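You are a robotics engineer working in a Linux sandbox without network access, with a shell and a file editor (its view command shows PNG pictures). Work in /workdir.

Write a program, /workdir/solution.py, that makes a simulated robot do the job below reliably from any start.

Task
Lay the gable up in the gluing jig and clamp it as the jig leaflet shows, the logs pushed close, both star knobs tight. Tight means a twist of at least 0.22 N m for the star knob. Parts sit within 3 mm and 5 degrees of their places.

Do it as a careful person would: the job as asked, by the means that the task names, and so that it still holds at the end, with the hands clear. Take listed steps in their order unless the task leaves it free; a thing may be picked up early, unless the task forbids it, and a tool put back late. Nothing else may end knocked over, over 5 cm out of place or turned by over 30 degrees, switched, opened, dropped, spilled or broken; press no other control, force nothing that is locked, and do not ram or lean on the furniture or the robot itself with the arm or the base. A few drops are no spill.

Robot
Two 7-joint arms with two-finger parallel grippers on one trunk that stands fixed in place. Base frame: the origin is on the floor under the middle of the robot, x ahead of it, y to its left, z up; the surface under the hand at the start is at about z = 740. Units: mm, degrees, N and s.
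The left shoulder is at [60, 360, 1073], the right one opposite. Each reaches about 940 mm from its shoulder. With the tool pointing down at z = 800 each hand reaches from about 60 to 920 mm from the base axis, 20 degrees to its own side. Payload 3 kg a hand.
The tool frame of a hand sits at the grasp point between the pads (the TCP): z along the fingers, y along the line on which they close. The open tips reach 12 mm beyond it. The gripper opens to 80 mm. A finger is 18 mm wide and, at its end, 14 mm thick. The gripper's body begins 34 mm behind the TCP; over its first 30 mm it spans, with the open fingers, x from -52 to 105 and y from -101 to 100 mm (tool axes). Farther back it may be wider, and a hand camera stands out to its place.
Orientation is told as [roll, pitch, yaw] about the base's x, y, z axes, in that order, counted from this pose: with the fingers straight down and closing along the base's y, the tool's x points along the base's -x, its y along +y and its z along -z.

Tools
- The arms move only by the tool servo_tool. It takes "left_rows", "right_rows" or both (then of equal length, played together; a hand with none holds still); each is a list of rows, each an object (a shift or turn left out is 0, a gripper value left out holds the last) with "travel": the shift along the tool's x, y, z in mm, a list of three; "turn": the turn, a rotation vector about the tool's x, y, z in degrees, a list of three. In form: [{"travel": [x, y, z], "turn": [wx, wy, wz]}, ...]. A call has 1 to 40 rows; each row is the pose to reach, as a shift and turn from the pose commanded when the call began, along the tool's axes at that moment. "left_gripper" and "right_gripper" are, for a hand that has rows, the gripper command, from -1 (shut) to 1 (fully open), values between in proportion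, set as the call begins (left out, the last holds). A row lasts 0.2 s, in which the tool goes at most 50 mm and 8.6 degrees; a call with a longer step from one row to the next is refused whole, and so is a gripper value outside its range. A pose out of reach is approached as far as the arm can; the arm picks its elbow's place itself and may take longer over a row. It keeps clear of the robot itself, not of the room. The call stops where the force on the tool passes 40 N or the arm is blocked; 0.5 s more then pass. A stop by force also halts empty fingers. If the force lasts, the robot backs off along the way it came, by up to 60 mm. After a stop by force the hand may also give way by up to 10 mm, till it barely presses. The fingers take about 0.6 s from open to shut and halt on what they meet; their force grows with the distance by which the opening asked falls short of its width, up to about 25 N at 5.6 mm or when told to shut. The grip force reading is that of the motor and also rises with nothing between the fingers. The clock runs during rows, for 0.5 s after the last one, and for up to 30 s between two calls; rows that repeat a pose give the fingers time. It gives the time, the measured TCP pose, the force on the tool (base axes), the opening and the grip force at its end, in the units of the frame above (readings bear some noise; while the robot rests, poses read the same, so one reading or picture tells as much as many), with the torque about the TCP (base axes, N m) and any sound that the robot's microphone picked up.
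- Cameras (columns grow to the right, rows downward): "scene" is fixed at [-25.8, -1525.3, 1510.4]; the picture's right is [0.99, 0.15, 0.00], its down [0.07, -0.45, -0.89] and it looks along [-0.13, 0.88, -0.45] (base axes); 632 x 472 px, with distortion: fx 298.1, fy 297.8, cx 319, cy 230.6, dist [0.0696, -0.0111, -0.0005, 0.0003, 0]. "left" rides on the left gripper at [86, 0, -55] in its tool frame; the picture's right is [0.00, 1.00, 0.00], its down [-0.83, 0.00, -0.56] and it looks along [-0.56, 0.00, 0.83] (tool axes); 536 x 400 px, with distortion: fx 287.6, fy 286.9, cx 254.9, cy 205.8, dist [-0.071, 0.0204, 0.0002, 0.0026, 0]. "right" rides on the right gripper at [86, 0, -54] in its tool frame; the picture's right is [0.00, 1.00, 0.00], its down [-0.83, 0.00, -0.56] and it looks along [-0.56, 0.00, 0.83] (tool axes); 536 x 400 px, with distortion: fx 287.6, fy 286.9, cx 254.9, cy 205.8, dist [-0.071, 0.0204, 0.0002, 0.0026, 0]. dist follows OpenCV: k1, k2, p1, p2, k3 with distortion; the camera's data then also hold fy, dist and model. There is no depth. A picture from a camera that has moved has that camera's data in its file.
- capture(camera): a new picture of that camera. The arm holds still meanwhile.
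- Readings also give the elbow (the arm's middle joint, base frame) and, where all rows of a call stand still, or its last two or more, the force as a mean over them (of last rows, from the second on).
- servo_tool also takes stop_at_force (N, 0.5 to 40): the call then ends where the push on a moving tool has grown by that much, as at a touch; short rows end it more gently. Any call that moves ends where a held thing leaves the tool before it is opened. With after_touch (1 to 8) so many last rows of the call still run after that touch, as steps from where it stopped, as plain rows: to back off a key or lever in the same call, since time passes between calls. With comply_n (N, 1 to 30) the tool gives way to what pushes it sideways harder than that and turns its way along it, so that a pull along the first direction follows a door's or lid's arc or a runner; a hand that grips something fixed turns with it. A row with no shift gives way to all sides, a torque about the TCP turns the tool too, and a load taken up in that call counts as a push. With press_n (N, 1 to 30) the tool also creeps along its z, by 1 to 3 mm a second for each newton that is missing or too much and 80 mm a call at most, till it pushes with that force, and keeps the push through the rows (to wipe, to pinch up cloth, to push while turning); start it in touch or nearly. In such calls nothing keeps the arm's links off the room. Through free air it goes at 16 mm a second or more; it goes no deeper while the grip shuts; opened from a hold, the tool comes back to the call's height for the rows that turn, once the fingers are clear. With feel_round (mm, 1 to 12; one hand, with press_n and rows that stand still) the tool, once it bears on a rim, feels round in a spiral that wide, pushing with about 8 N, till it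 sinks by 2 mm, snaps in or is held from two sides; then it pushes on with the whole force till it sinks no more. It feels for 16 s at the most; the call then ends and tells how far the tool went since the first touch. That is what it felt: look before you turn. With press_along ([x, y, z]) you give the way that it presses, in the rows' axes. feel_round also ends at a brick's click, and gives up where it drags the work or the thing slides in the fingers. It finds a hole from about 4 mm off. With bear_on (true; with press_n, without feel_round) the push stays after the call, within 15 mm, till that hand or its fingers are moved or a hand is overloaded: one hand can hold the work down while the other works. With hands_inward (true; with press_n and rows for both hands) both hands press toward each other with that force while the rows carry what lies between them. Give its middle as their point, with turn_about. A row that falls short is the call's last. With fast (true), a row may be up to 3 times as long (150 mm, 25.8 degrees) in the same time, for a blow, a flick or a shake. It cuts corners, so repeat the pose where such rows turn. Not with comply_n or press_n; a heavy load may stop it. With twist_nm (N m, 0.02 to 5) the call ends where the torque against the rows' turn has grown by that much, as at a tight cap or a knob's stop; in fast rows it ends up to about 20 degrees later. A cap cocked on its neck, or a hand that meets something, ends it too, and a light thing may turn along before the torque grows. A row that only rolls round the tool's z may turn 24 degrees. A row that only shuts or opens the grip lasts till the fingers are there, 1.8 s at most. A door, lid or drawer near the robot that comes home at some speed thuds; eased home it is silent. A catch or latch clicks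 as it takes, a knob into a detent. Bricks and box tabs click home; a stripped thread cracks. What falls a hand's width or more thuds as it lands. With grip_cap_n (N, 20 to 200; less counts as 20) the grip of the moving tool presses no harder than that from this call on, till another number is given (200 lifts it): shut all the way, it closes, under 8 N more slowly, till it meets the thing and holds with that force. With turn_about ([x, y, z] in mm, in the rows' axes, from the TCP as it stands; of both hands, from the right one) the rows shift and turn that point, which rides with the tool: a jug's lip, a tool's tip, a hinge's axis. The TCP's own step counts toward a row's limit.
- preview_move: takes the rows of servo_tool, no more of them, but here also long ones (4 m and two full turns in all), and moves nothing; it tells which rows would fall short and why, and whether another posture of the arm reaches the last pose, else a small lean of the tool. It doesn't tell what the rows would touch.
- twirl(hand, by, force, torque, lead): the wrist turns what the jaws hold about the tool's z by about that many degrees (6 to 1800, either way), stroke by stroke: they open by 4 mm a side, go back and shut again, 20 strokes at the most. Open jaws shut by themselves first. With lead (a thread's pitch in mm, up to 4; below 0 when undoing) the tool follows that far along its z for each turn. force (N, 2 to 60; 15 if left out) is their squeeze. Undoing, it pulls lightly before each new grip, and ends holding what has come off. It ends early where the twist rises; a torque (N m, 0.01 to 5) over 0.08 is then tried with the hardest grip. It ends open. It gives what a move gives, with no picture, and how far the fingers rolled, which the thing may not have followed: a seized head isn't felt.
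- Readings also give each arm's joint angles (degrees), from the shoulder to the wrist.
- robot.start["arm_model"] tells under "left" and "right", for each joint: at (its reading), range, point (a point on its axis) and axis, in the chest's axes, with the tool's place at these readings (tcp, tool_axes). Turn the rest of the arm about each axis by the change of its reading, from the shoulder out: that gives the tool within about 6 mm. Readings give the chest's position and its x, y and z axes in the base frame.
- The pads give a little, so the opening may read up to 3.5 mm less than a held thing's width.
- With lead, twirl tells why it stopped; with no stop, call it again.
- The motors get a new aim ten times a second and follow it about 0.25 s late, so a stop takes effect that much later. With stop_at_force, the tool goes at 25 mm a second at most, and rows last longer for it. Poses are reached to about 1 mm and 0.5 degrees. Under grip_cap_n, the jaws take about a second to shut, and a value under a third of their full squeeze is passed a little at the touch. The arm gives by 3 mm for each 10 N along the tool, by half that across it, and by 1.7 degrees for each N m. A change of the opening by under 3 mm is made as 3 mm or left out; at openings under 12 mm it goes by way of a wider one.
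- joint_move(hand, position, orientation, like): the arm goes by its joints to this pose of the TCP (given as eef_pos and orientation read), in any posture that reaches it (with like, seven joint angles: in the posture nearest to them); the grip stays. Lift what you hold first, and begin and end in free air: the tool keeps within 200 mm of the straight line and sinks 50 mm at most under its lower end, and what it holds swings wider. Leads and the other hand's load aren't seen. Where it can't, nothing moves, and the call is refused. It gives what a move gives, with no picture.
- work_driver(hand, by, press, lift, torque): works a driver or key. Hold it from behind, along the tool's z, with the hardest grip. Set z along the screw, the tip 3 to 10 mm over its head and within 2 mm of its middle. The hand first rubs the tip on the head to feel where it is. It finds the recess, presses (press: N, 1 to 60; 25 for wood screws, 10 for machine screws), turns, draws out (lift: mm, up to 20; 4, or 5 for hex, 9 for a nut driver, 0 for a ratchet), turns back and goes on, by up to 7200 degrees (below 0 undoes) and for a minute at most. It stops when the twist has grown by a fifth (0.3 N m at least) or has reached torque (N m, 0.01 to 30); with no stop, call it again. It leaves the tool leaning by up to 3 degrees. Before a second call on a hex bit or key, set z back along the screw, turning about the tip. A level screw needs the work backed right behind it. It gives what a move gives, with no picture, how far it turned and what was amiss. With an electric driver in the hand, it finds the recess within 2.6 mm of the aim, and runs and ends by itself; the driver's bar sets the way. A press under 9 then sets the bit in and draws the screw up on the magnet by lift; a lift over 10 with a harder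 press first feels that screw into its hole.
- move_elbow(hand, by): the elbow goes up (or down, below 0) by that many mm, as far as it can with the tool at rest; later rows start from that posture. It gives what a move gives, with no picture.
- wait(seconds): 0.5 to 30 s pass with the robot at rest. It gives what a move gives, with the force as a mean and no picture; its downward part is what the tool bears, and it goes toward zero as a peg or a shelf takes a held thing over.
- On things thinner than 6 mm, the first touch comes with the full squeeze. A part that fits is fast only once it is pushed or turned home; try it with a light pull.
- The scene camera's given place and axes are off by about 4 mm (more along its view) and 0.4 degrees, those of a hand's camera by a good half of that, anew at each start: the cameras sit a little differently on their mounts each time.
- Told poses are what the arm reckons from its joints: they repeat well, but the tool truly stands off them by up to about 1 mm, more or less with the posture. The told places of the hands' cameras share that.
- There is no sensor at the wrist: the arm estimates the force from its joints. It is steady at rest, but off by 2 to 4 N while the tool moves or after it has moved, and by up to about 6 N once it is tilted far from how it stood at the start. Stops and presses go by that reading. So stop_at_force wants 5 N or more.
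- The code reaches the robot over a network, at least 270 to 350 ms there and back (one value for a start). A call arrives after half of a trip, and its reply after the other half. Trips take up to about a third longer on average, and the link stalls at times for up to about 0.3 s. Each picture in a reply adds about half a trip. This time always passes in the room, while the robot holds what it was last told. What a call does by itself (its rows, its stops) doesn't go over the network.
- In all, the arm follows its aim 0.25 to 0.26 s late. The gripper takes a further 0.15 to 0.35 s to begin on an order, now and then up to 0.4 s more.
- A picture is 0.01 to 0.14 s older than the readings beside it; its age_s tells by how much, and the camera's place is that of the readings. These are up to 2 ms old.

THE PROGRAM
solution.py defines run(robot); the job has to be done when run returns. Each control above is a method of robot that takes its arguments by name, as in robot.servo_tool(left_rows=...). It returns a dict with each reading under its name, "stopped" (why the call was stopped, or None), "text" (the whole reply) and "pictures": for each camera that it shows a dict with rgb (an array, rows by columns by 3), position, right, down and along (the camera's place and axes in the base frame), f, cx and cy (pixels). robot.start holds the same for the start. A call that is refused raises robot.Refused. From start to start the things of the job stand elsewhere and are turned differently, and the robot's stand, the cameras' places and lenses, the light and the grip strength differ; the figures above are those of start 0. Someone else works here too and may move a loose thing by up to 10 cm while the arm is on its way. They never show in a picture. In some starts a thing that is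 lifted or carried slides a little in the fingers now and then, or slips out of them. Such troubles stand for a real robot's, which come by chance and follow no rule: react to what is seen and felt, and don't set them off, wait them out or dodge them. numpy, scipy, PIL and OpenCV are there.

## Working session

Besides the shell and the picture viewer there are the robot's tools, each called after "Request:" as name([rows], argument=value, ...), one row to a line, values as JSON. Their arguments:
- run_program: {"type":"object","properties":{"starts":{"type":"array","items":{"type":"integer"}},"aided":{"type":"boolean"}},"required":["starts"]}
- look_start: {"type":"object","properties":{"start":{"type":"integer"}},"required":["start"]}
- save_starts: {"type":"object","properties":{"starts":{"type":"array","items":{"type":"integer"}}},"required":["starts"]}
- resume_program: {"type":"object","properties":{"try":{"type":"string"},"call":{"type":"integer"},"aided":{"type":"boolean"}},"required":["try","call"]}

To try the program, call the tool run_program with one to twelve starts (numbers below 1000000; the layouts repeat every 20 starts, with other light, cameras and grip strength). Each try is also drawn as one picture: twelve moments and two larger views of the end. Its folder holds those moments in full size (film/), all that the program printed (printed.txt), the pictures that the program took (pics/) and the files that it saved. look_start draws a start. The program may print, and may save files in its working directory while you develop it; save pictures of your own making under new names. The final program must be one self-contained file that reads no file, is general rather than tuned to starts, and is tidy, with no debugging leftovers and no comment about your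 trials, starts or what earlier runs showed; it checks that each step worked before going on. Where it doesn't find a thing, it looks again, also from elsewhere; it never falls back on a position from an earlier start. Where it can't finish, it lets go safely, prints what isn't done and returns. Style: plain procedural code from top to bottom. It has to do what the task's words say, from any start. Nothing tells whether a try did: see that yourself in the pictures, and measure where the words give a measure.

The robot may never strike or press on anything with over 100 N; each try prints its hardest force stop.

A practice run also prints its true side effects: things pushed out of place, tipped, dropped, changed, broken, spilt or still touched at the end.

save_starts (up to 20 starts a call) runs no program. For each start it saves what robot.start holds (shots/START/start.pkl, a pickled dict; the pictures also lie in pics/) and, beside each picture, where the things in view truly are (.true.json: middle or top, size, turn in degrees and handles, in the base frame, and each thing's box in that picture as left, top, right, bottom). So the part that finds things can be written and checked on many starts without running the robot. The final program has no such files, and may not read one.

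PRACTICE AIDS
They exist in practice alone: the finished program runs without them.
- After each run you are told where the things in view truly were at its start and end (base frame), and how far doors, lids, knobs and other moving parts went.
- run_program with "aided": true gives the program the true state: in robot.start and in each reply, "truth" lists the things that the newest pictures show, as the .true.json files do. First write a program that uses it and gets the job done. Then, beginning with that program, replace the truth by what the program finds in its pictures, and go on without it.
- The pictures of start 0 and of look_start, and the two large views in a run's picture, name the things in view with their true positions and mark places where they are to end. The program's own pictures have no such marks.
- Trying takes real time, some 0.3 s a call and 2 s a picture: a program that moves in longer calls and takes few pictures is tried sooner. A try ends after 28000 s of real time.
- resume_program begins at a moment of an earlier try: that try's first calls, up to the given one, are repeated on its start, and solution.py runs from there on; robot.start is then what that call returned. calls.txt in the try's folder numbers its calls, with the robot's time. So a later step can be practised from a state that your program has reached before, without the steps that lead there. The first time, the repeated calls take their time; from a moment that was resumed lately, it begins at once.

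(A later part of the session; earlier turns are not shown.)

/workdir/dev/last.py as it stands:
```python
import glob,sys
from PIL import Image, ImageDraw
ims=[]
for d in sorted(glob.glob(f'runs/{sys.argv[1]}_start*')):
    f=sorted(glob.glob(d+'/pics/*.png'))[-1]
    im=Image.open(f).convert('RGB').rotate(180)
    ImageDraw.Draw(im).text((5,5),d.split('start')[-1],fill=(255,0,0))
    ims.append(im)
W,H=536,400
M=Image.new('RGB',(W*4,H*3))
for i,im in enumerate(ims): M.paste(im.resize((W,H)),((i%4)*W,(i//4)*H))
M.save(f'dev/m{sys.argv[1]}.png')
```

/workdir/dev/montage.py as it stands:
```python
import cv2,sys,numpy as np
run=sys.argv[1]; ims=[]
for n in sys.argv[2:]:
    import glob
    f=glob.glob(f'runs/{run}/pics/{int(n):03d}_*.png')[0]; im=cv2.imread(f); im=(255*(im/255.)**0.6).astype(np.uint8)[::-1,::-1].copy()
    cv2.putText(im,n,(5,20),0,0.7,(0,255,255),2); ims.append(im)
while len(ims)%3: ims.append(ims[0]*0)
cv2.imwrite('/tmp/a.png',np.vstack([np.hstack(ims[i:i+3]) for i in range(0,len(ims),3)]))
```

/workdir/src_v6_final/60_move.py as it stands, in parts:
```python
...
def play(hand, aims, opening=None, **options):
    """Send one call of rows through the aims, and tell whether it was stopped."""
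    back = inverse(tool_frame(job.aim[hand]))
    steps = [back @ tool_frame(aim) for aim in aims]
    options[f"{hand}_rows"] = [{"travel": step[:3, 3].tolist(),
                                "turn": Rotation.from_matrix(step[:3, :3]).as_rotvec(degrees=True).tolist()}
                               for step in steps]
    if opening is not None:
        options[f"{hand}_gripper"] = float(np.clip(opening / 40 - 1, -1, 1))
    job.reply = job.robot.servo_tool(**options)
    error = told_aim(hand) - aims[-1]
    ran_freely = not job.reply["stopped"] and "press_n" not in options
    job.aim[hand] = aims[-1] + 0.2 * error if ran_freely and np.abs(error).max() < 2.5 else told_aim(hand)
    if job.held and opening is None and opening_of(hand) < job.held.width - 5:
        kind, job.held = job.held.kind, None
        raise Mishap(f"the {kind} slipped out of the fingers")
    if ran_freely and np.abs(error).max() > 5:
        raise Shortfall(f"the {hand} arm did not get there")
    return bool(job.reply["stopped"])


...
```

View /workdir/dev/m044.png

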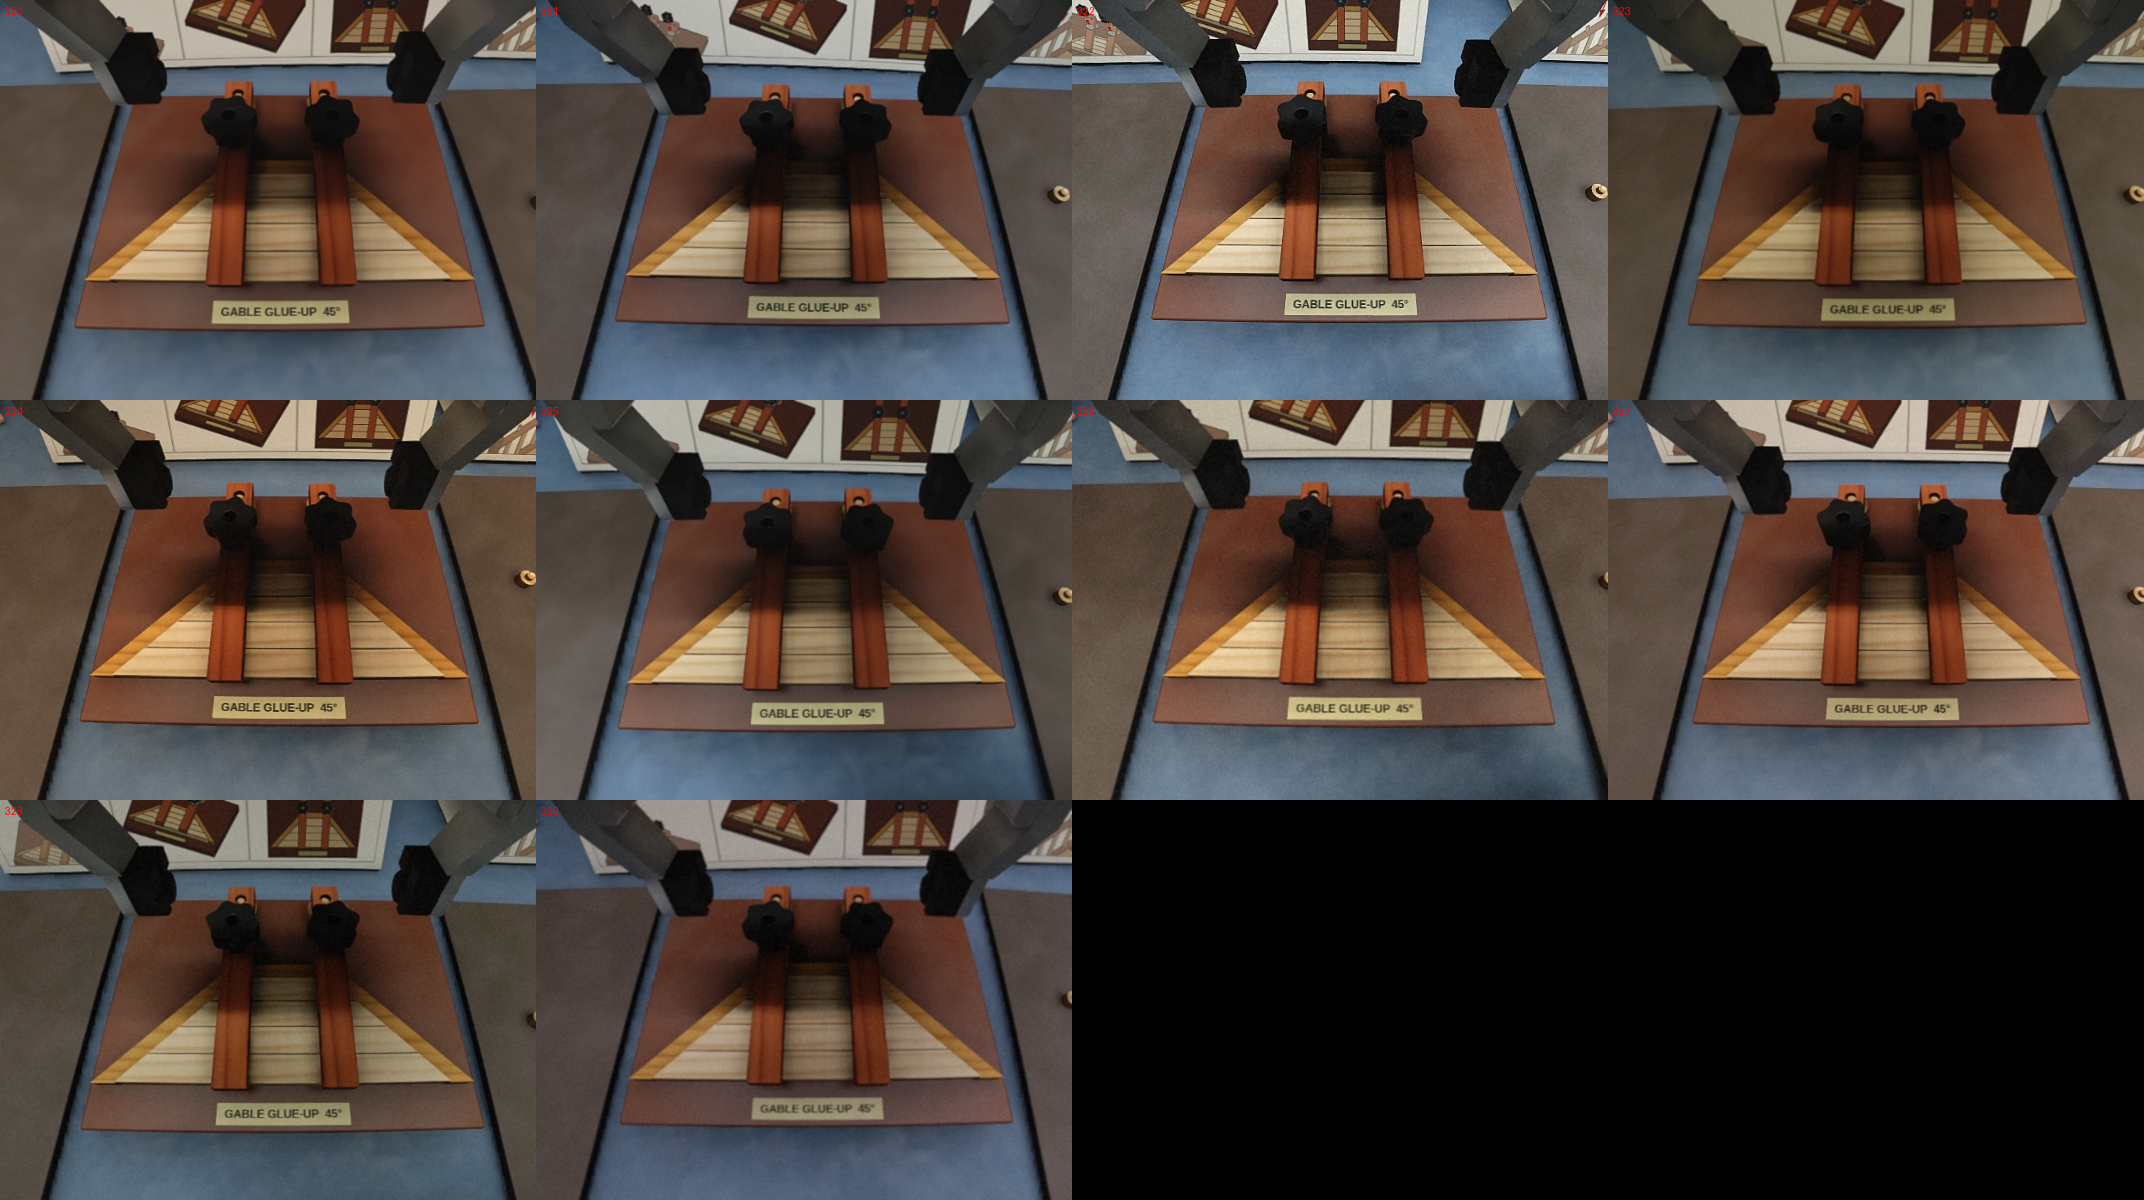

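Request:
run_program(starts=[330,331,332,333,334,335,336,337,338,339])

```text
start 330: the program ran to its end; ended at 919 s after 253 calls; force stops 0; side effects: none; picture: runs/045_start330/film.png
truly, at the start (base frame, mm): eaves mitered log middle [625.0, 321.0, 756.0], turned -90.0 degrees; lower mitered log middle [453.0, 321.0, 756.0], turned -117.0 degrees; upper mitered log middle [683.0, 248.0, 756.0], turned 79.0 degrees; peak mitered log middle [560.0, 329.0, 756.0], turned -90.0 degrees; clamping bar middle [463.0, -252.0, 755.0], turned -90.0 degrees; thick washer middle [622.0, -191.0, 758.0], turned -91.0 degrees; heel spacer middle [694.0, -434.0, 753.0], turned 43.0 degrees; clamping bar middle [556.0, -328.0, 755.0], turned -89.0 degrees; thick washer middle [621.0, -261.0, 758.0], turned -91.0 degrees; star knob middle [731.0, -218.0, 759.0], turned -177.0 degrees; star knob middle [565.0, -206.0, 759.0], turned -8.0 degrees; clamp board middle [601.0, -280.0, 751.0], turned -91.0 degrees; gable stock board middle [600.0, 325.0, 744.0], turned -90.0 degrees; gluing jig middle [620.0, 20.0, 771.0], turned -90.0 degrees; jig leaflet middle [873.0, 49.0, 873.0], turned -90.0 degrees; bed leaflet middle [889.0, -400.0, 873.0], turned -90.0 degrees
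truly, at the end (base frame, mm): eaves mitered log middle [560.0, 20.0, 768.0], turned -90.0 degrees; lower mitered log middle [579.0, 20.0, 768.0], turned -90.0 degrees; upper mitered log middle [599.0, 20.0, 768.0], turned -90.0 degrees; peak mitered log middle [619.0, 19.0, 768.0], turned -90.0 degrees; clamping bar middle [628.0, 55.0, 781.0], turned 0.0 degrees; thick washer middle [654.0, -15.0, 789.0], turned -76.0 degrees; clamping bar middle [628.0, -15.0, 781.0], turned 0.0 degrees; star knob middle [654.0, 54.0, 801.0], turned 152.0 degrees; star knob middle [654.0, -16.0, 801.0], turned -44.0 degrees
truly, parts that move: gift box left side turns from 90 (shut) to 0 (open) degrees: 0 at the start, 0 to 0 on the way, 0 at the end; gift box left back ear turns from 90 (shut) to 0 (open) degrees: 0 at the start, 0 to 0 on the way, 0 at the end; gift box left lid wing turns from 90 (shut) to 0 (open) degrees: 0 at the start, 0 to 0 on the way, 0 at the end; gift box lid turns from 90 (shut) to 0 (open) degrees: 0 at the start, 0 to 0 on the way, 0 at the end; gift box left front ear turns from 90 (shut) to 0 (open) degrees: -0 at the start, -0 to -0 on the way, -0 at the end; gift box front wall turns from 90 (shut) to 0 (open) degrees: -0 at the start, -0 to -0 on the way, -0 at the end
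The gable is laid up and clamped.

start 331: the program ran to its end; ended at 894 s after 249 calls; force stops 0; side effects: none; picture: runs/045_start331/film.png
truly, at the start (base frame, mm): eaves mitered log middle [575.0, 271.0, 756.0], turned -90.0 degrees; lower mitered log middle [446.0, 381.0, 756.0], turned -70.0 degrees; upper mitered log middle [640.0, 263.0, 756.0], turned -90.0 degrees; peak mitered log middle [401.0, 199.0, 756.0], turned 166.0 degrees; heel spacer middle [625.0, -436.0, 756.0], turned -58.0 degrees; thick washer middle [570.0, -245.0, 758.0], turned -90.0 degrees; heel spacer middle [545.0, -477.0, 756.0], turned 150.0 degrees; clamping bar middle [500.0, -315.0, 755.0], turned -90.0 degrees; thick washer middle [570.0, -315.0, 758.0], turned -90.0 degrees; star knob middle [643.0, -372.0, 759.0], turned -177.0 degrees; star knob middle [447.0, -340.0, 759.0], turned -99.0 degrees; gable stock board middle [550.0, 275.0, 744.0], turned -90.0 degrees; clamp board middle [550.0, -335.0, 751.0], turned -90.0 degrees; gluing jig middle [570.0, -30.0, 771.0], turned -90.0 degrees; jig leaflet middle [818.0, 15.0, 873.0], turned -89.0 degrees; bed leaflet middle [839.0, -450.0, 873.0], turned -90.0 degrees
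truly, at the end (base frame, mm): eaves mitered log middle [509.0, -30.0, 768.0], turned -90.0 degrees; lower mitered log middle [529.0, -30.0, 768.0], turned -90.0 degrees; upper mitered log middle [548.0, -31.0, 768.0], turned -90.0 degrees; peak mitered log middle [568.0, -31.0, 768.0], turned -90.0 degrees; clamping bar middle [577.0, -65.0, 781.0], turned 0.0 degrees; thick washer middle [603.0, -66.0, 789.0], turned -74.0 degrees; clamping bar middle [578.0, 4.0, 781.0], turned 0.0 degrees; star knob middle [604.0, 4.0, 801.0], turned 160.0 degrees; star knob middle [603.0, -66.0, 801.0], turned -91.0 degrees
truly, parts that move: gift box left side turns from 90 (shut) to 0 (open) degrees: 0 at the start, 0 to 0 on the way, 0 at the end; gift box left lid wing turns from 90 (shut) to 0 (open) degrees: 0 at the start, 0 to 0 on the way, 0 at the end
The gable is laid up and clamped.

start 332: the program ran to its end; ended at 922 s after 251 calls; force stops 0; side effects: none; picture: runs/045_start332/film.png
truly, at the start (base frame, mm): eaves mitered log middle [631.0, 354.0, 756.0], turned -98.0 degrees; lower mitered log middle [491.0, 398.0, 756.0], turned -92.0 degrees; upper mitered log middle [684.0, 366.0, 756.0], turned -92.0 degrees; peak mitered log middle [726.0, 285.0, 756.0], turned 89.0 degrees; clamping bar middle [492.0, -172.0, 755.0], turned -86.0 degrees; thick washer middle [620.0, -145.0, 758.0], turned -90.0 degrees; heel spacer middle [719.0, -185.0, 756.0], turned -106.0 degrees; clamping bar middle [435.0, -294.0, 746.0], turned -89.0 degrees; thick washer middle [620.0, -215.0, 758.0], turned -90.0 degrees; star knob middle [745.0, -344.0, 759.0], turned 33.0 degrees; star knob middle [632.0, -392.0, 751.0], turned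 -90.0 degrees; clamp board middle [600.0, -235.0, 751.0], turned -90.0 degrees; bed leaflet middle [889.0, -350.0, 873.0], turned -90.0 degrees; gable stock board middle [595.0, 382.0, 744.0], turned -92.0 degrees; gluing jig middle [620.0, 70.0, 771.0], turned -90.0 degrees; jig leaflet middle [875.0, 105.0, 873.0], turned -91.0 degrees
truly, at the end (base frame, mm): eaves mitered log middle [559.0, 69.0, 768.0], turned -90.0 degrees; lower mitered log middle [578.0, 69.0, 768.0], turned -90.0 degrees; upper mitered log middle [598.0, 69.0, 768.0], turned -90.0 degrees; peak mitered log middle [617.0, 69.0, 768.0], turned -90.0 degrees; heel spacer middle [694.0, 104.0, 768.0], turned -136.0 degrees; clamping bar middle [626.0, 104.0, 781.0], turned 0.0 degrees; thick washer middle [653.0, 34.0, 789.0], turned -75.0 degrees; heel spacer middle [695.0, 34.0, 768.0], turned -93.0 degrees; clamping bar middle [626.0, 34.0, 781.0], turned 0.0 degrees
The gable is laid up and clamped.

start 333: the program ran to its end; ended at 947 s after 271 calls; force stops 0; side effects: none; picture: runs/045_start333/film.png
truly, at the start (base frame, mm): eaves mitered log middle [525.0, 271.0, 756.0], turned -90.0 degrees; lower mitered log middle [420.0, 358.0, 756.0], turned -91.0 degrees; upper mitered log middle [590.0, 263.0, 756.0], turned -90.0 degrees; peak mitered log middle [342.0, 232.0, 755.0], turned -114.0 degrees; heel spacer middle [567.0, -304.0, 756.0], turned -168.0 degrees; clamping bar middle [351.0, -265.0, 755.0], turned 60.0 degrees; thick washer middle [521.0, -247.0, 758.0], turned -90.0 degrees; heel spacer middle [624.0, -314.0, 756.0], turned 175.0 degrees; clamping bar middle [441.0, -287.0, 755.0], turned 83.0 degrees; thick washer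 middle [521.0, -317.0, 758.0], turned -90.0 degrees; star knob middle [648.0, -447.0, 759.0], turned -63.0 degrees; star knob middle [573.0, -415.0, 759.0], turned 38.0 degrees; jig leaflet middle [785.0, 20.0, 873.0], turned -90.0 degrees; gable stock board middle [500.0, 275.0, 744.0], turned -90.0 degrees; clamp board middle [501.0, -337.0, 751.0], turned -90.0 degrees; gluing jig middle [520.0, -30.0, 771.0], turned -90.0 degrees
truly, at the end (base frame, mm): eaves mitered log middle [459.0, -30.0, 768.0], turned -90.0 degrees; lower mitered log middle [479.0, -30.0, 768.0], turned -90.0 degrees; upper mitered log middle [498.0, -30.0, 768.0], turned -90.0 degrees; peak mitered log middle [518.0, -30.0, 768.0], turned -90.0 degrees; heel spacer middle [595.0, 5.0, 768.0], turned -152.0 degrees; clamping bar middle [526.0, -65.0, 781.0], turned 0.0 degrees; thick washer middle [553.0, -65.0, 789.0], turned -74.0 degrees; heel spacer middle [595.0, -65.0, 768.0], turned -159.0 degrees; clamping bar middle [526.0, 5.0, 781.0], turned 0.0 degrees; star knob middle [553.0, -65.0, 801.0], turned -75.0 degrees; star knob middle [553.0, 5.0, 801.0], turned 35.0 degrees
The gable is laid up and clamped.

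start 334: the program ran to its end; ended at 983 s after 280 calls; force stops 0; side effects: none; picture: runs/045_start334/film.png
truly, at the start (base frame, mm): eaves mitered log middle [500.0, 418.0, 756.0], turned 93.0 degrees; lower mitered log middle [377.0, 393.0, 756.0], turned -76.0 degrees; upper mitered log middle [451.0, 352.0, 756.0], turned -97.0 degrees; peak mitered log middle [673.0, 448.0, 751.0], turned 70.0 degrees; thick washer middle [536.0, -100.0, 758.0], turned -90.0 degrees; heel spacer middle [602.0, -298.0, 756.0], turned -142.0 degrees; clamping bar middle [490.0, -255.0, 755.0], turned 86.0 degrees; thick washer middle [536.0, -170.0, 758.0], turned -90.0 degrees; star knob middle [587.0, -152.0, 759.0], turned -126.0 degrees; star knob middle [472.0, -125.0, 759.0], turned -23.0 degrees; gable stock board middle [500.0, 425.0, 744.0], turned -90.0 degrees; gluing jig middle [520.0, 120.0, 771.0], turned -90.0 degrees; bed leaflet middle [789.0, -300.0, 873.0], turned -90.0 degrees; clamp board middle [516.0, -190.0, 751.0], turned -90.0 degrees; jig leaflet middle [785.0, 170.0, 873.0], turned -90.0 degrees
truly, at the end (base frame, mm): eaves mitered log middle [459.0, 119.0, 768.0], turned -90.0 degrees; lower mitered log middle [479.0, 120.0, 768.0], turned -90.0 degrees; upper mitered log middle [498.0, 119.0, 768.0], turned -90.0 degrees; peak mitered log middle [518.0, 119.0, 768.0], turned -90.0 degrees; heel spacer middle [595.0, 84.0, 768.0], turned 1.0 degrees; clamping bar middle [527.0, 84.0, 781.0], turned 0.0 degrees; thick washer middle [553.0, 84.0, 789.0], turned -90.0 degrees; heel spacer middle [595.0, 154.0, 768.0], turned -90.0 degrees; clamping bar middle [527.0, 154.0, 781.0], turned 0.0 degrees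; star knob middle [553.0, 154.0, 801.0], turned -127.0 degrees; star knob middle [553.0, 84.0, 801.0], turned -55.0 degrees
truly, parts that move: gift box left side turns from 90 (shut) to 0 (open) degrees: 0 at the start, 0 to 0 on the way, 0 at the end; gift box left back ear turns from 90 (shut) to 0 (open) degrees: 0 at the start, 0 to 0 on the way, 0 at the end
Setback: the peak log had to be drawn clear first
The gable is laid up and clamped.

start 335: the program ran to its end; ended at 967 s after 285 calls; force stops 0; side effects: none; picture: runs/045_start335/film.png
truly, at the start (base frame, mm): eaves mitered log middle [475.0, 221.0, 756.0], turned -90.0 degrees; lower mitered log middle [309.0, 194.0, 756.0], turned 84.0 degrees; upper mitered log middle [540.0, 213.0, 756.0], turned -90.0 degrees; peak mitered log middle [396.0, 276.0, 756.0], turned -37.0 degrees; heel spacer middle [589.0, -411.0, 756.0], turned 78.0 degrees; clamping bar middle [352.0, -389.0, 755.0], turned 92.0 degrees; thick washer middle [459.0, -295.0, 758.0], turned -87.0 degrees; heel spacer middle [538.0, -410.0, 756.0], turned -39.0 degrees; clamping bar middle [393.0, -369.0, 755.0], turned -87.0 degrees; thick washer middle [463.0, -365.0, 758.0], turned -87.0 degrees; star knob middle [474.0, -422.0, 759.0], turned 176.0 degrees; star knob middle [589.0, -467.0, 759.0], turned 158.0 degrees; jig leaflet middle [729.0, -47.0, 873.0], turned -91.0 degrees; clamp board middle [444.0, -386.0, 751.0], turned -87.0 degrees; gable stock board middle [450.0, 225.0, 744.0], turned -90.0 degrees; bed leaflet middle [739.0, -500.0, 873.0], turned -90.0 degrees
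truly, at the end (base frame, mm): eaves mitered log middle [410.0, -80.0, 768.0], turned -90.0 degrees; lower mitered log middle [429.0, -80.0, 768.0], turned -90.0 degrees; upper mitered log middle [449.0, -80.0, 768.0], turned -90.0 degrees; peak mitered log middle [468.0, -81.0, 768.0], turned -90.0 degrees; clamping bar middle [478.0, -116.0, 781.0], turned 0.0 degrees; thick washer middle [504.0, -115.0, 789.0], turned -73.0 degrees; clamping bar middle [478.0, -46.0, 781.0], turned 0.0 degrees; star knob middle [504.0, -45.0, 801.0], turned 171.0 degrees; star knob middle [504.0, -115.0, 801.0], turned 157.0 degrees
Setback: the right arm did not get there
The gable is laid up and clamped.

start 336: the program ran to its end; ended at 987 s after 281 calls; force stops 0; side effects: none; picture: runs/045_start336/film.png
truly, at the start (base frame, mm): eaves mitered log middle [625.0, 271.0, 756.0], turned -90.0 degrees; lower mitered log middle [495.0, 287.0, 756.0], turned -90.0 degrees; upper mitered log middle [690.0, 263.0, 756.0], turned -90.0 degrees; peak mitered log middle [417.0, 277.0, 750.0], turned -108.0 degrees; heel spacer middle [640.0, -401.0, 756.0], turned 98.0 degrees; clamping bar middle [486.0, -281.0, 755.0], turned 92.0 degrees; thick washer middle [626.0, -253.0, 758.0], turned -92.0 degrees; heel spacer middle [689.0, -473.0, 756.0], turned -118.0 degrees; clamping bar middle [552.0, -439.0, 755.0], turned 107.0 degrees; thick washer middle [624.0, -323.0, 758.0], turned -92.0 degrees; star knob middle [691.0, -269.0, 759.0], turned -116.0 degrees; star knob middle [742.0, -413.0, 759.0], turned 40.0 degrees; gable stock board middle [600.0, 275.0, 744.0], turned -90.0 degrees; clamp board middle [603.0, -342.0, 751.0], turned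 -92.0 degrees; bed leaflet middle [889.0, -450.0, 873.0], turned -90.0 degrees; gluing jig middle [620.0, -30.0, 771.0], turned -90.0 degrees
truly, at the end (base frame, mm): eaves mitered log middle [559.0, -30.0, 768.0], turned -90.0 degrees; lower mitered log middle [578.0, -30.0, 768.0], turned -90.0 degrees; upper mitered log middle [598.0, -30.0, 768.0], turned -90.0 degrees; peak mitered log middle [618.0, -31.0, 768.0], turned -90.0 degrees; clamping bar middle [627.0, 4.0, 781.0], turned 0.0 degrees; thick washer middle [653.0, 4.0, 789.0], turned -77.0 degrees; clamping bar middle [627.0, -66.0, 781.0], turned 0.0 degrees; star knob middle [653.0, 4.0, 801.0], turned -138.0 degrees; star knob middle [653.0, -66.0, 801.0], turned 22.0 degrees
truly, parts that move: gift box left side turns from 90 (shut) to 0 (open) degrees: 0 at the start, 0 to 0 on the way, 0 at the end
Setback: the peak log is no longer where it was
The gable is laid up and clamped.

start 337: the program ran to its end; ended at 879 s after 250 calls; force stops 0; side effects: none; picture: runs/045_start337/film.png
truly, at the start (base frame, mm): eaves mitered log middle [677.0, 273.0, 756.0], turned -94.0 degrees; lower mitered log middle [509.0, 326.0, 756.0], turned -87.0 degrees; upper mitered log middle [741.0, 261.0, 756.0], turned -94.0 degrees; peak mitered log middle [595.0, 355.0, 756.0], turned -120.0 degrees; heel spacer middle [494.0, -392.0, 753.0], turned -179.0 degrees; clamping bar middle [523.0, -277.0, 755.0], turned 117.0 degrees; thick washer middle [671.0, -251.0, 758.0], turned -90.0 degrees; heel spacer middle [735.0, -440.0, 756.0], turned -42.0 degrees; clamping bar middle [602.0, -321.0, 755.0], turned -90.0 degrees; thick washer middle [672.0, -321.0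, 758.0], turned -90.0 degrees; star knob middle [680.0, -386.0, 759.0], turned -103.0 degrees; star knob middle [783.0, -336.0, 759.0], turned -26.0 degrees; gable stock board middle [652.0, 279.0, 744.0], turned -94.0 degrees; clamp board middle [652.0, -341.0, 751.0], turned -90.0 degrees; gluing jig middle [670.0, -30.0, 771.0], turned -90.0 degrees
truly, at the end (base frame, mm): eaves mitered log middle [609.0, -30.0, 768.0], turned -90.0 degrees; lower mitered log middle [629.0, -30.0, 768.0], turned -90.0 degrees; upper mitered log middle [648.0, -30.0, 768.0], turned -90.0 degrees; peak mitered log middle [668.0, -30.0, 768.0], turned -90.0 degrees; clamping bar middle [677.0, -66.0, 781.0], turned 0.0 degrees; thick washer middle [703.0, -66.0, 789.0], turned -87.0 degrees; clamping bar middle [678.0, 4.0, 781.0], turned 0.0 degrees; star knob middle [703.0, -65.0, 801.0], turned -125.0 degrees; star knob middle [703.0, 5.0, 801.0], turned -35.0 degrees
The gable is laid up and clamped.

start 338: the program ran to its end; ended at 1300 s after 371 calls; force stops 0; side effects: none; picture: runs/045_start338/film.png
truly, at the start (base frame, mm): eaves mitered log middle [617.0, 323.0, 756.0], turned -91.0 degrees; lower mitered log middle [480.0, 381.0, 756.0], turned 83.0 degrees; upper mitered log middle [670.0, 278.0, 756.0], turned 95.0 degrees; peak mitered log middle [532.0, 373.0, 756.0], turned 92.0 degrees; heel spacer middle [521.0, -377.0, 756.0], turned 129.0 degrees; clamping bar middle [490.0, -265.0, 755.0], turned -90.0 degrees; thick washer middle [620.0, -195.0, 758.0], turned -90.0 degrees; heel spacer middle [627.0, -439.0, 752.0], turned 84.0 degrees; clamping bar middle [550.0, -265.0, 755.0], turned -90.0 degrees;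 thick washer middle [620.0, -265.0, 758.0], turned -90.0 degrees; star knob middle [671.0, -380.0, 759.0], turned -76.0 degrees; star knob middle [668.0, -270.0, 759.0], turned 4.0 degrees; clamp board middle [600.0, -285.0, 751.0], turned -90.0 degrees; gluing jig middle [620.0, 20.0, 771.0], turned -90.0 degrees; gable stock board middle [592.0, 328.0, 744.0], turned -91.0 degrees; bed leaflet middle [889.0, -400.0, 873.0], turned -90.0 degrees
truly, at the end (base frame, mm): eaves mitered log middle [559.0, 20.0, 768.0], turned -90.0 degrees; lower mitered log middle [578.0, 20.0, 768.0], turned -90.0 degrees; upper mitered log middle [598.0, 20.0, 768.0], turned -90.0 degrees; peak mitered log middle [617.0, 20.0, 768.0], turned -90.0 degrees; heel spacer middle [694.0, 55.0, 768.0], turned 167.0 degrees; clamping bar middle [626.0, -14.0, 781.0], turned -1.0 degrees; thick washer middle [652.0, -15.0, 789.0], turned -74.0 degrees; heel spacer middle [694.0, -15.0, 768.0], turned -164.0 degrees; clamping bar middle [627.0, 55.0, 781.0], turned 0.0 degrees; star knob middle [652.0, -15.0, 801.0], turned -86.0 degrees; star knob middle [653.0, 55.0, 801.0], turned -10.0 degrees
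Setback: the bar does not sit in its place
Setback: the right arm did not get there
The gable is laid up and clamped.

start 339: the program ran to its end; ended at 933 s after 253 calls; force stops 0; side effects: none; picture: runs/045_start339/film.png
truly, at the start (base frame, mm): eaves mitered log middle [525.0, 321.0, 756.0], turned -90.0 degrees; lower mitered log middle [353.0, 288.0, 756.0], turned -90.0 degrees; upper mitered log middle [564.0, 303.0, 756.0], turned 85.0 degrees; peak mitered log middle [645.0, 380.0, 756.0], turned 123.0 degrees; clamping bar middle [512.0, -391.0, 755.0], turned 77.0 degrees; thick washer middle [520.0, -195.0, 758.0], turned -90.0 degrees; heel spacer middle [657.0, -286.0, 753.0], turned 90.0 degrees; clamping bar middle [450.0, -265.0, 755.0], turned -90.0 degrees; thick washer middle [520.0, -265.0, 758.0], turned -90.0 degrees; star knob middle [629.0, -234.0, 759.0], turned -38.0 degrees; gable stock board middle [500.0, 325.0, 744.0], turned -90.0 degrees; clamp board middle [500.0, -285.0, 751.0], turned -90.0 degrees; gluing jig middle [520.0, 20.0, 771.0], turned -90.0 degrees; jig leaflet middle [772.0, 78.0, 873.0], turned -92.0 degrees; bed leaflet middle [789.0, -400.0, 873.0], turned -90.0 degrees; doll blanket middle [794.0, 475.0, 761.0], its own corners [[763.0, 475.0, 741.0], [771.0, 377.0, 742.0], [809.0, 408.0, 753.0], [898.0, 593.0, 750.0]], 29% lying open
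truly, at the end (base frame, mm): eaves mitered log middle [458.0, 20.0, 768.0], turned -90.0 degrees; lower mitered log middle [478.0, 20.0, 768.0], turned -90.0 degrees; upper mitered log middle [497.0, 20.0, 768.0], turned -90.0 degrees; peak mitered log middle [517.0, 20.0, 768.0], turned -90.0 degrees; clamping bar middle [525.0, 55.0, 781.0], turned 0.0 degrees; thick washer middle [552.0, -15.0, 789.0], turned -75.0 degrees; heel spacer middle [594.0, -14.0, 768.0], turned -179.0 degrees; clamping bar middle [526.0, -14.0, 781.0], turned 0.0 degrees; thick washer middle [552.0, 55.0, 789.0], turned -76.0 degrees; star knob middle [552.0, -15.0, 801.0], turned -60.0 degrees; star knob middle [552.0, 55.0, 801.0], turned 111.0 degrees
The gable is laid up and clamped.
```

```bash
cd /workdir && python dev/last.py 045; for d in runs/045_start*; do echo $d $(grep -c twirl $d/calls.txt) twirls $(grep -c joint_move $d/calls.txt) jm; done; ls runs/045_start338/pics | grep png | tr '\n' ' '
```

```text
runs/045_start330 8 twirls 0 jm
runs/045_start331 8 twirls 0 jm
runs/045_start332 8 twirls 0 jm
runs/045_start333 8 twirls 10 jm
runs/045_start334 8 twirls 10 jm
runs/045_start335 8 twirls 20 jm
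runs/045_start336 8 twirls 0 jm
runs/045_start337 8 twirls 0 jm
runs/045_start338 8 twirls 10 jm
runs/045_start339 8 twirls 0 jm
000_left.png 000_right.png 000_scene.png 004_right.png 006_right.png 009_right.png 011_right.png 014_right.png 016_right.png 020_left.png 023_left.png 025_left.png 028_left.png 030_left.png 033_left.png 035_left.png 038_left.png 040_left.png 043_left.png 051_left.png 065_left.png 068_left.png 075_left.png 089_left.png 091_left.png 099_left.png 112_left.png 114_left.png 121_left.png 134_left.png 137_right.png 139_right.png 142_right.png 144_right.png 147_right.png 153_right.png 157_right.png 161_right.png 163_right.png 165_right.png 168_right.png 174_right.png 178_right.png 182_right.png 184_right.png 191_right.png 202_right.png 206_right.png 217_right.png 220_right.png 224_right.png 228_right.png 230_right.png 232_right.png 235_right.png 237_right.png 239_right.png 241_right.png 248_right.png 258_right.png 261_right.png 272_right.png 290_right.png 292_right.png 295_right.png 297_right.png 303_right.png 306_right.png 310_right.png 312_right.png 315_right.png 317_right.png 319_right.png 321_right.png 323_right.png 325_right.png 327_right.png 331_left.png 333_left.png 335_left.png 341_left.png 344_left.png 348_left.png 352_right.png 358_right.png 361_right.png 365_right.png 367_right.png 374_right.png 377_right.png 381_right.png 383_right.png 389_right.png 392_right.png 401_right.png 404_right.png 410_right.png 413_right.png 422_right.png 
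```

View /workdir/dev/m045.png

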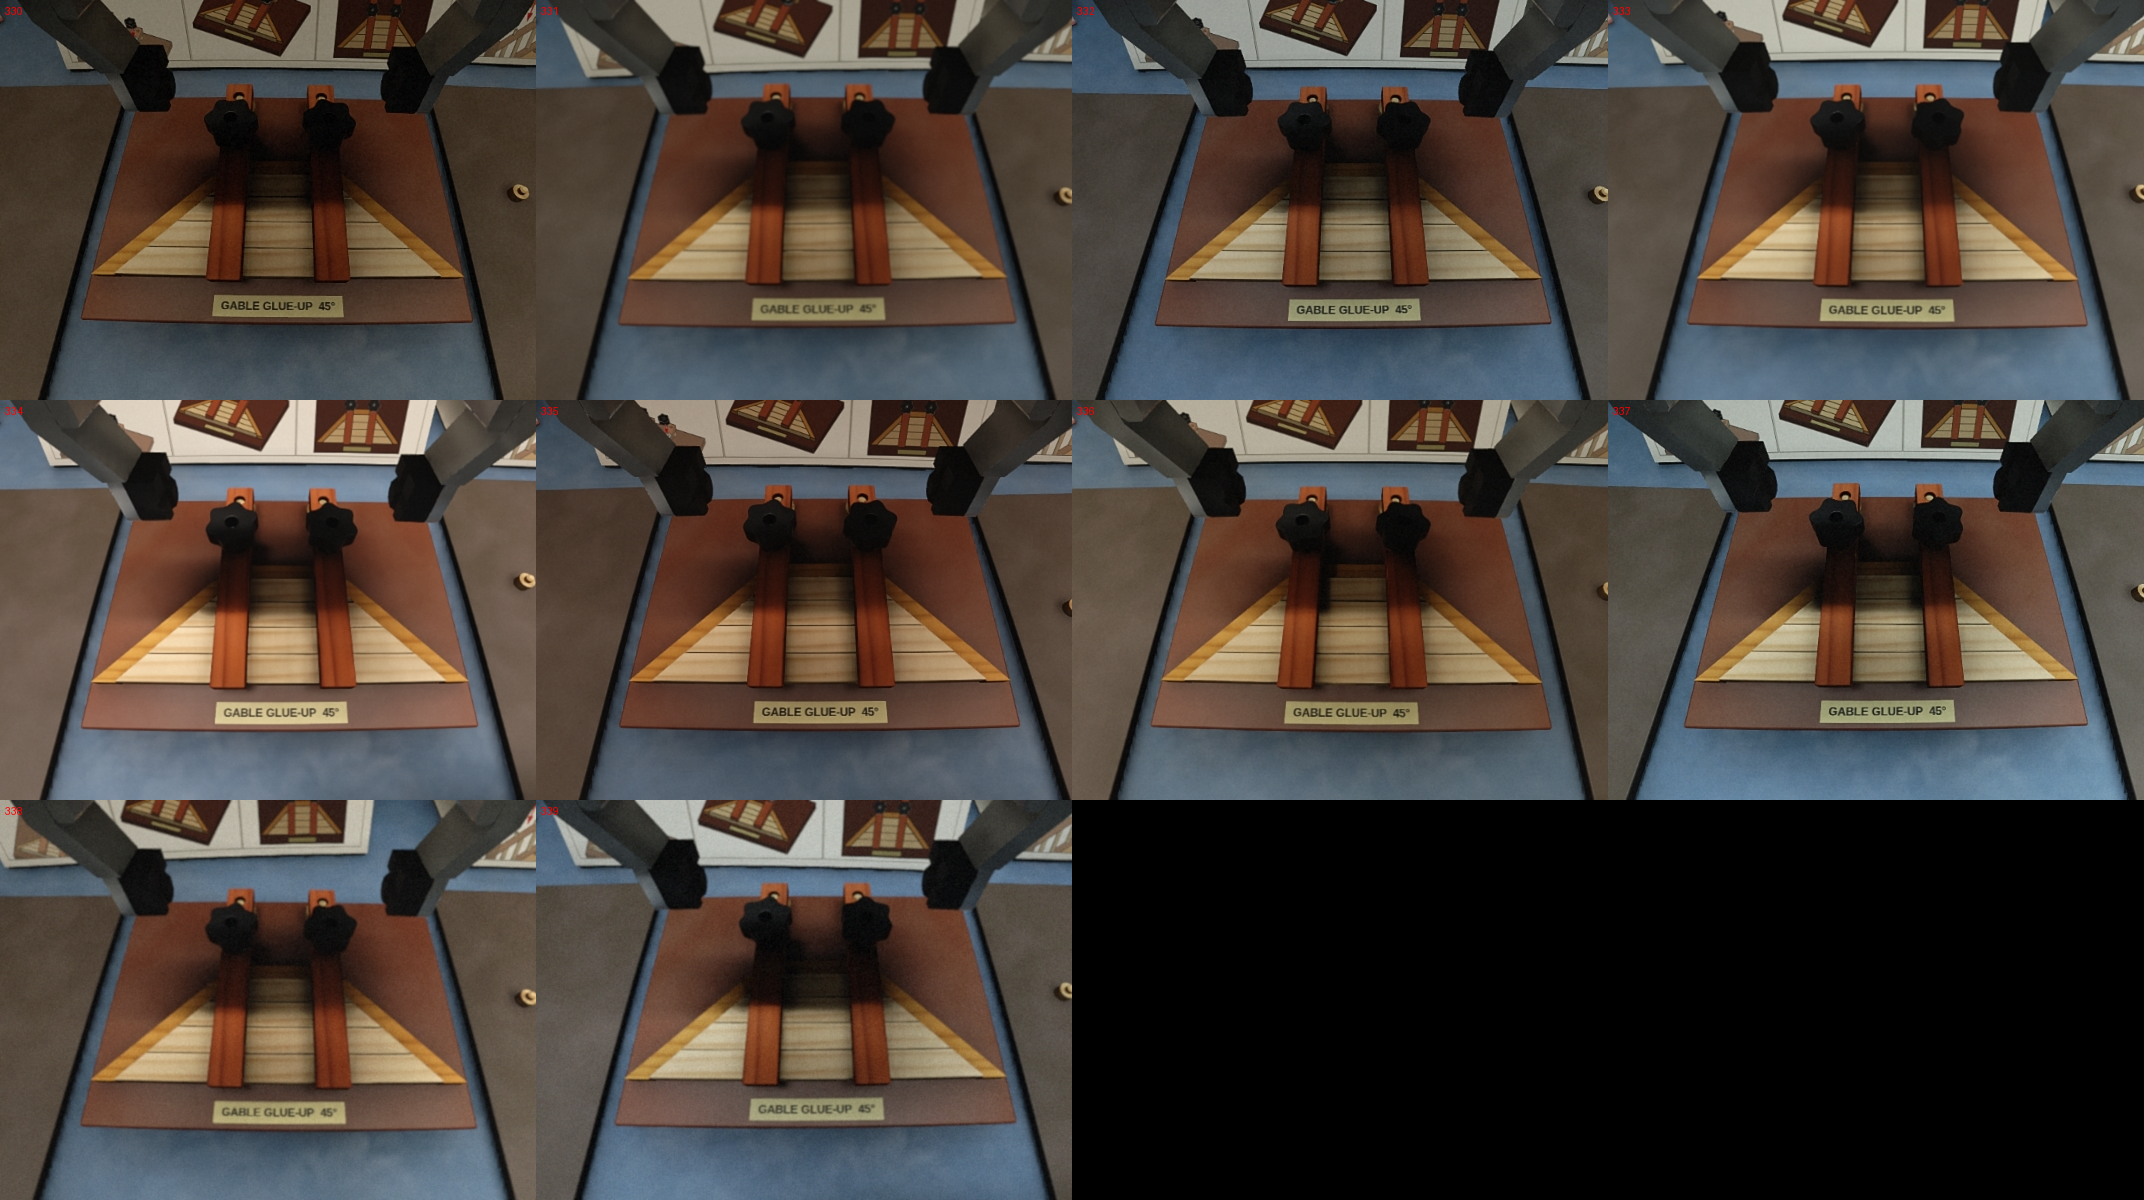

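```bash
cd /workdir && python dev/montage.py 045_start338 182 184 191 202 206 217 220 224 228 241 248 258 261 272 290 292 295 303 306 310 315 && python -c "
import cv2; im=cv2.imread('/tmp/a.png'); h=im.shape[0]
cv2.imwrite('dev/m338a.png',im[:1600]); cv2.imwrite('dev/m338b.png',im[1600:])"; sed -n 155,285p runs/045_start338/calls.txt | tr '\n' ';' | sed 's/servo_tool/sv/g'
```

```text
155 358.3 s sv;156 359.5 s sv;157 361.1 s sv;158 365.3 s sv;159 365.6 s capture;160 367.7 s sv;161 370.3 s sv;162 372.0 s sv;163 389.4 s sv;164 391.1 s sv;165 408.5 s sv;166 410.2 s sv;167 427.6 s sv;168 427.9 s capture;169 429.8 s sv;170 432.4 s sv;171 432.7 s capture;172 434.6 s sv;173 439.3 s sv;174 441.1 s sv;175 458.5 s sv;176 460.2 s sv;177 477.6 s sv;178 479.3 s sv;179 496.6 s sv;180 496.9 s capture;181 498.8 s sv;182 500.8 s sv;183 501.1 s capture;184 503.4 s sv;185 504.9 s sv;186 510.1 s sv;187 510.4 s capture;188 512.1 s sv;189 513.5 s sv;190 516.1 s sv;191 516.4 s capture;192 518.2 s sv;193 518.5 s capture;194 521.3 s sv;195 521.6 s capture;196 524.0 s sv;197 524.3 s capture;198 526.6 s sv;199 526.9 s capture;200 529.4 s sv;201 529.7 s capture;202 546.9 s sv;203 547.2 s capture;204 549.0 s sv;205 552.1 s sv;206 553.5 s sv;207 555.1 s sv;208 559.3 s sv;209 559.6 s capture;210 561.6 s sv;211 564.1 s sv;212 565.8 s sv;213 581.1 s sv;214 582.7 s sv;215 589.0 s sv;216 590.8 s sv;217 595.8 s sv;218 596.0 s capture;219 597.9 s sv;220 599.5 s sv;221 599.8 s capture;222 601.9 s sv;223 605.1 s sv;224 606.9 s sv;225 624.3 s sv;226 626.0 s sv;227 643.4 s sv;228 645.1 s sv;229 662.5 s sv;230 662.7 s capture;231 664.7 s sv;232 666.3 s sv;233 667.6 s joint_move;234 668.9 s joint_move;235 670.0 s joint_move;236 671.2 s joint_move;237 672.5 s joint_move;238 673.6 s joint_move;239 674.8 s joint_move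;240 675.9 s joint_move;241 677.0 s joint_move;242 678.1 s joint_move;243 682.9 s sv;244 686.1 s sv;245 687.3 s sv;246 688.7 s sv;247 692.9 s sv;248 693.2 s capture;249 695.4 s sv;250 695.7 s capture;251 704.1 s sv;252 704.4 s capture;253 709.9 s sv;254 710.2 s capture;255 712.3 s sv;256 715.3 s sv;257 716.7 s sv;258 718.3 s sv;259 722.3 s sv;260 722.6 s capture;261 724.8 s sv;262 730.0 s sv;263 730.3 s capture;264 732.1 s sv;265 733.5 s sv;266 735.5 s sv;267 735.8 s capture;268 739.6 s sv;269 739.9 s capture;270 742.3 s sv;271 742.6 s capture;272 745.0 s sv;273 745.2 s capture;274 747.6 s sv;275 747.9 s capture;276 769.5 s sv;277 769.8 s capture;278 771.9 s sv;279 772.2 s capture;280 775.3 s sv;281 775.6 s capture;282 778.0 s sv;283 778.3 s capture;284 788.1 s sv;285 793.5 s sv;
```

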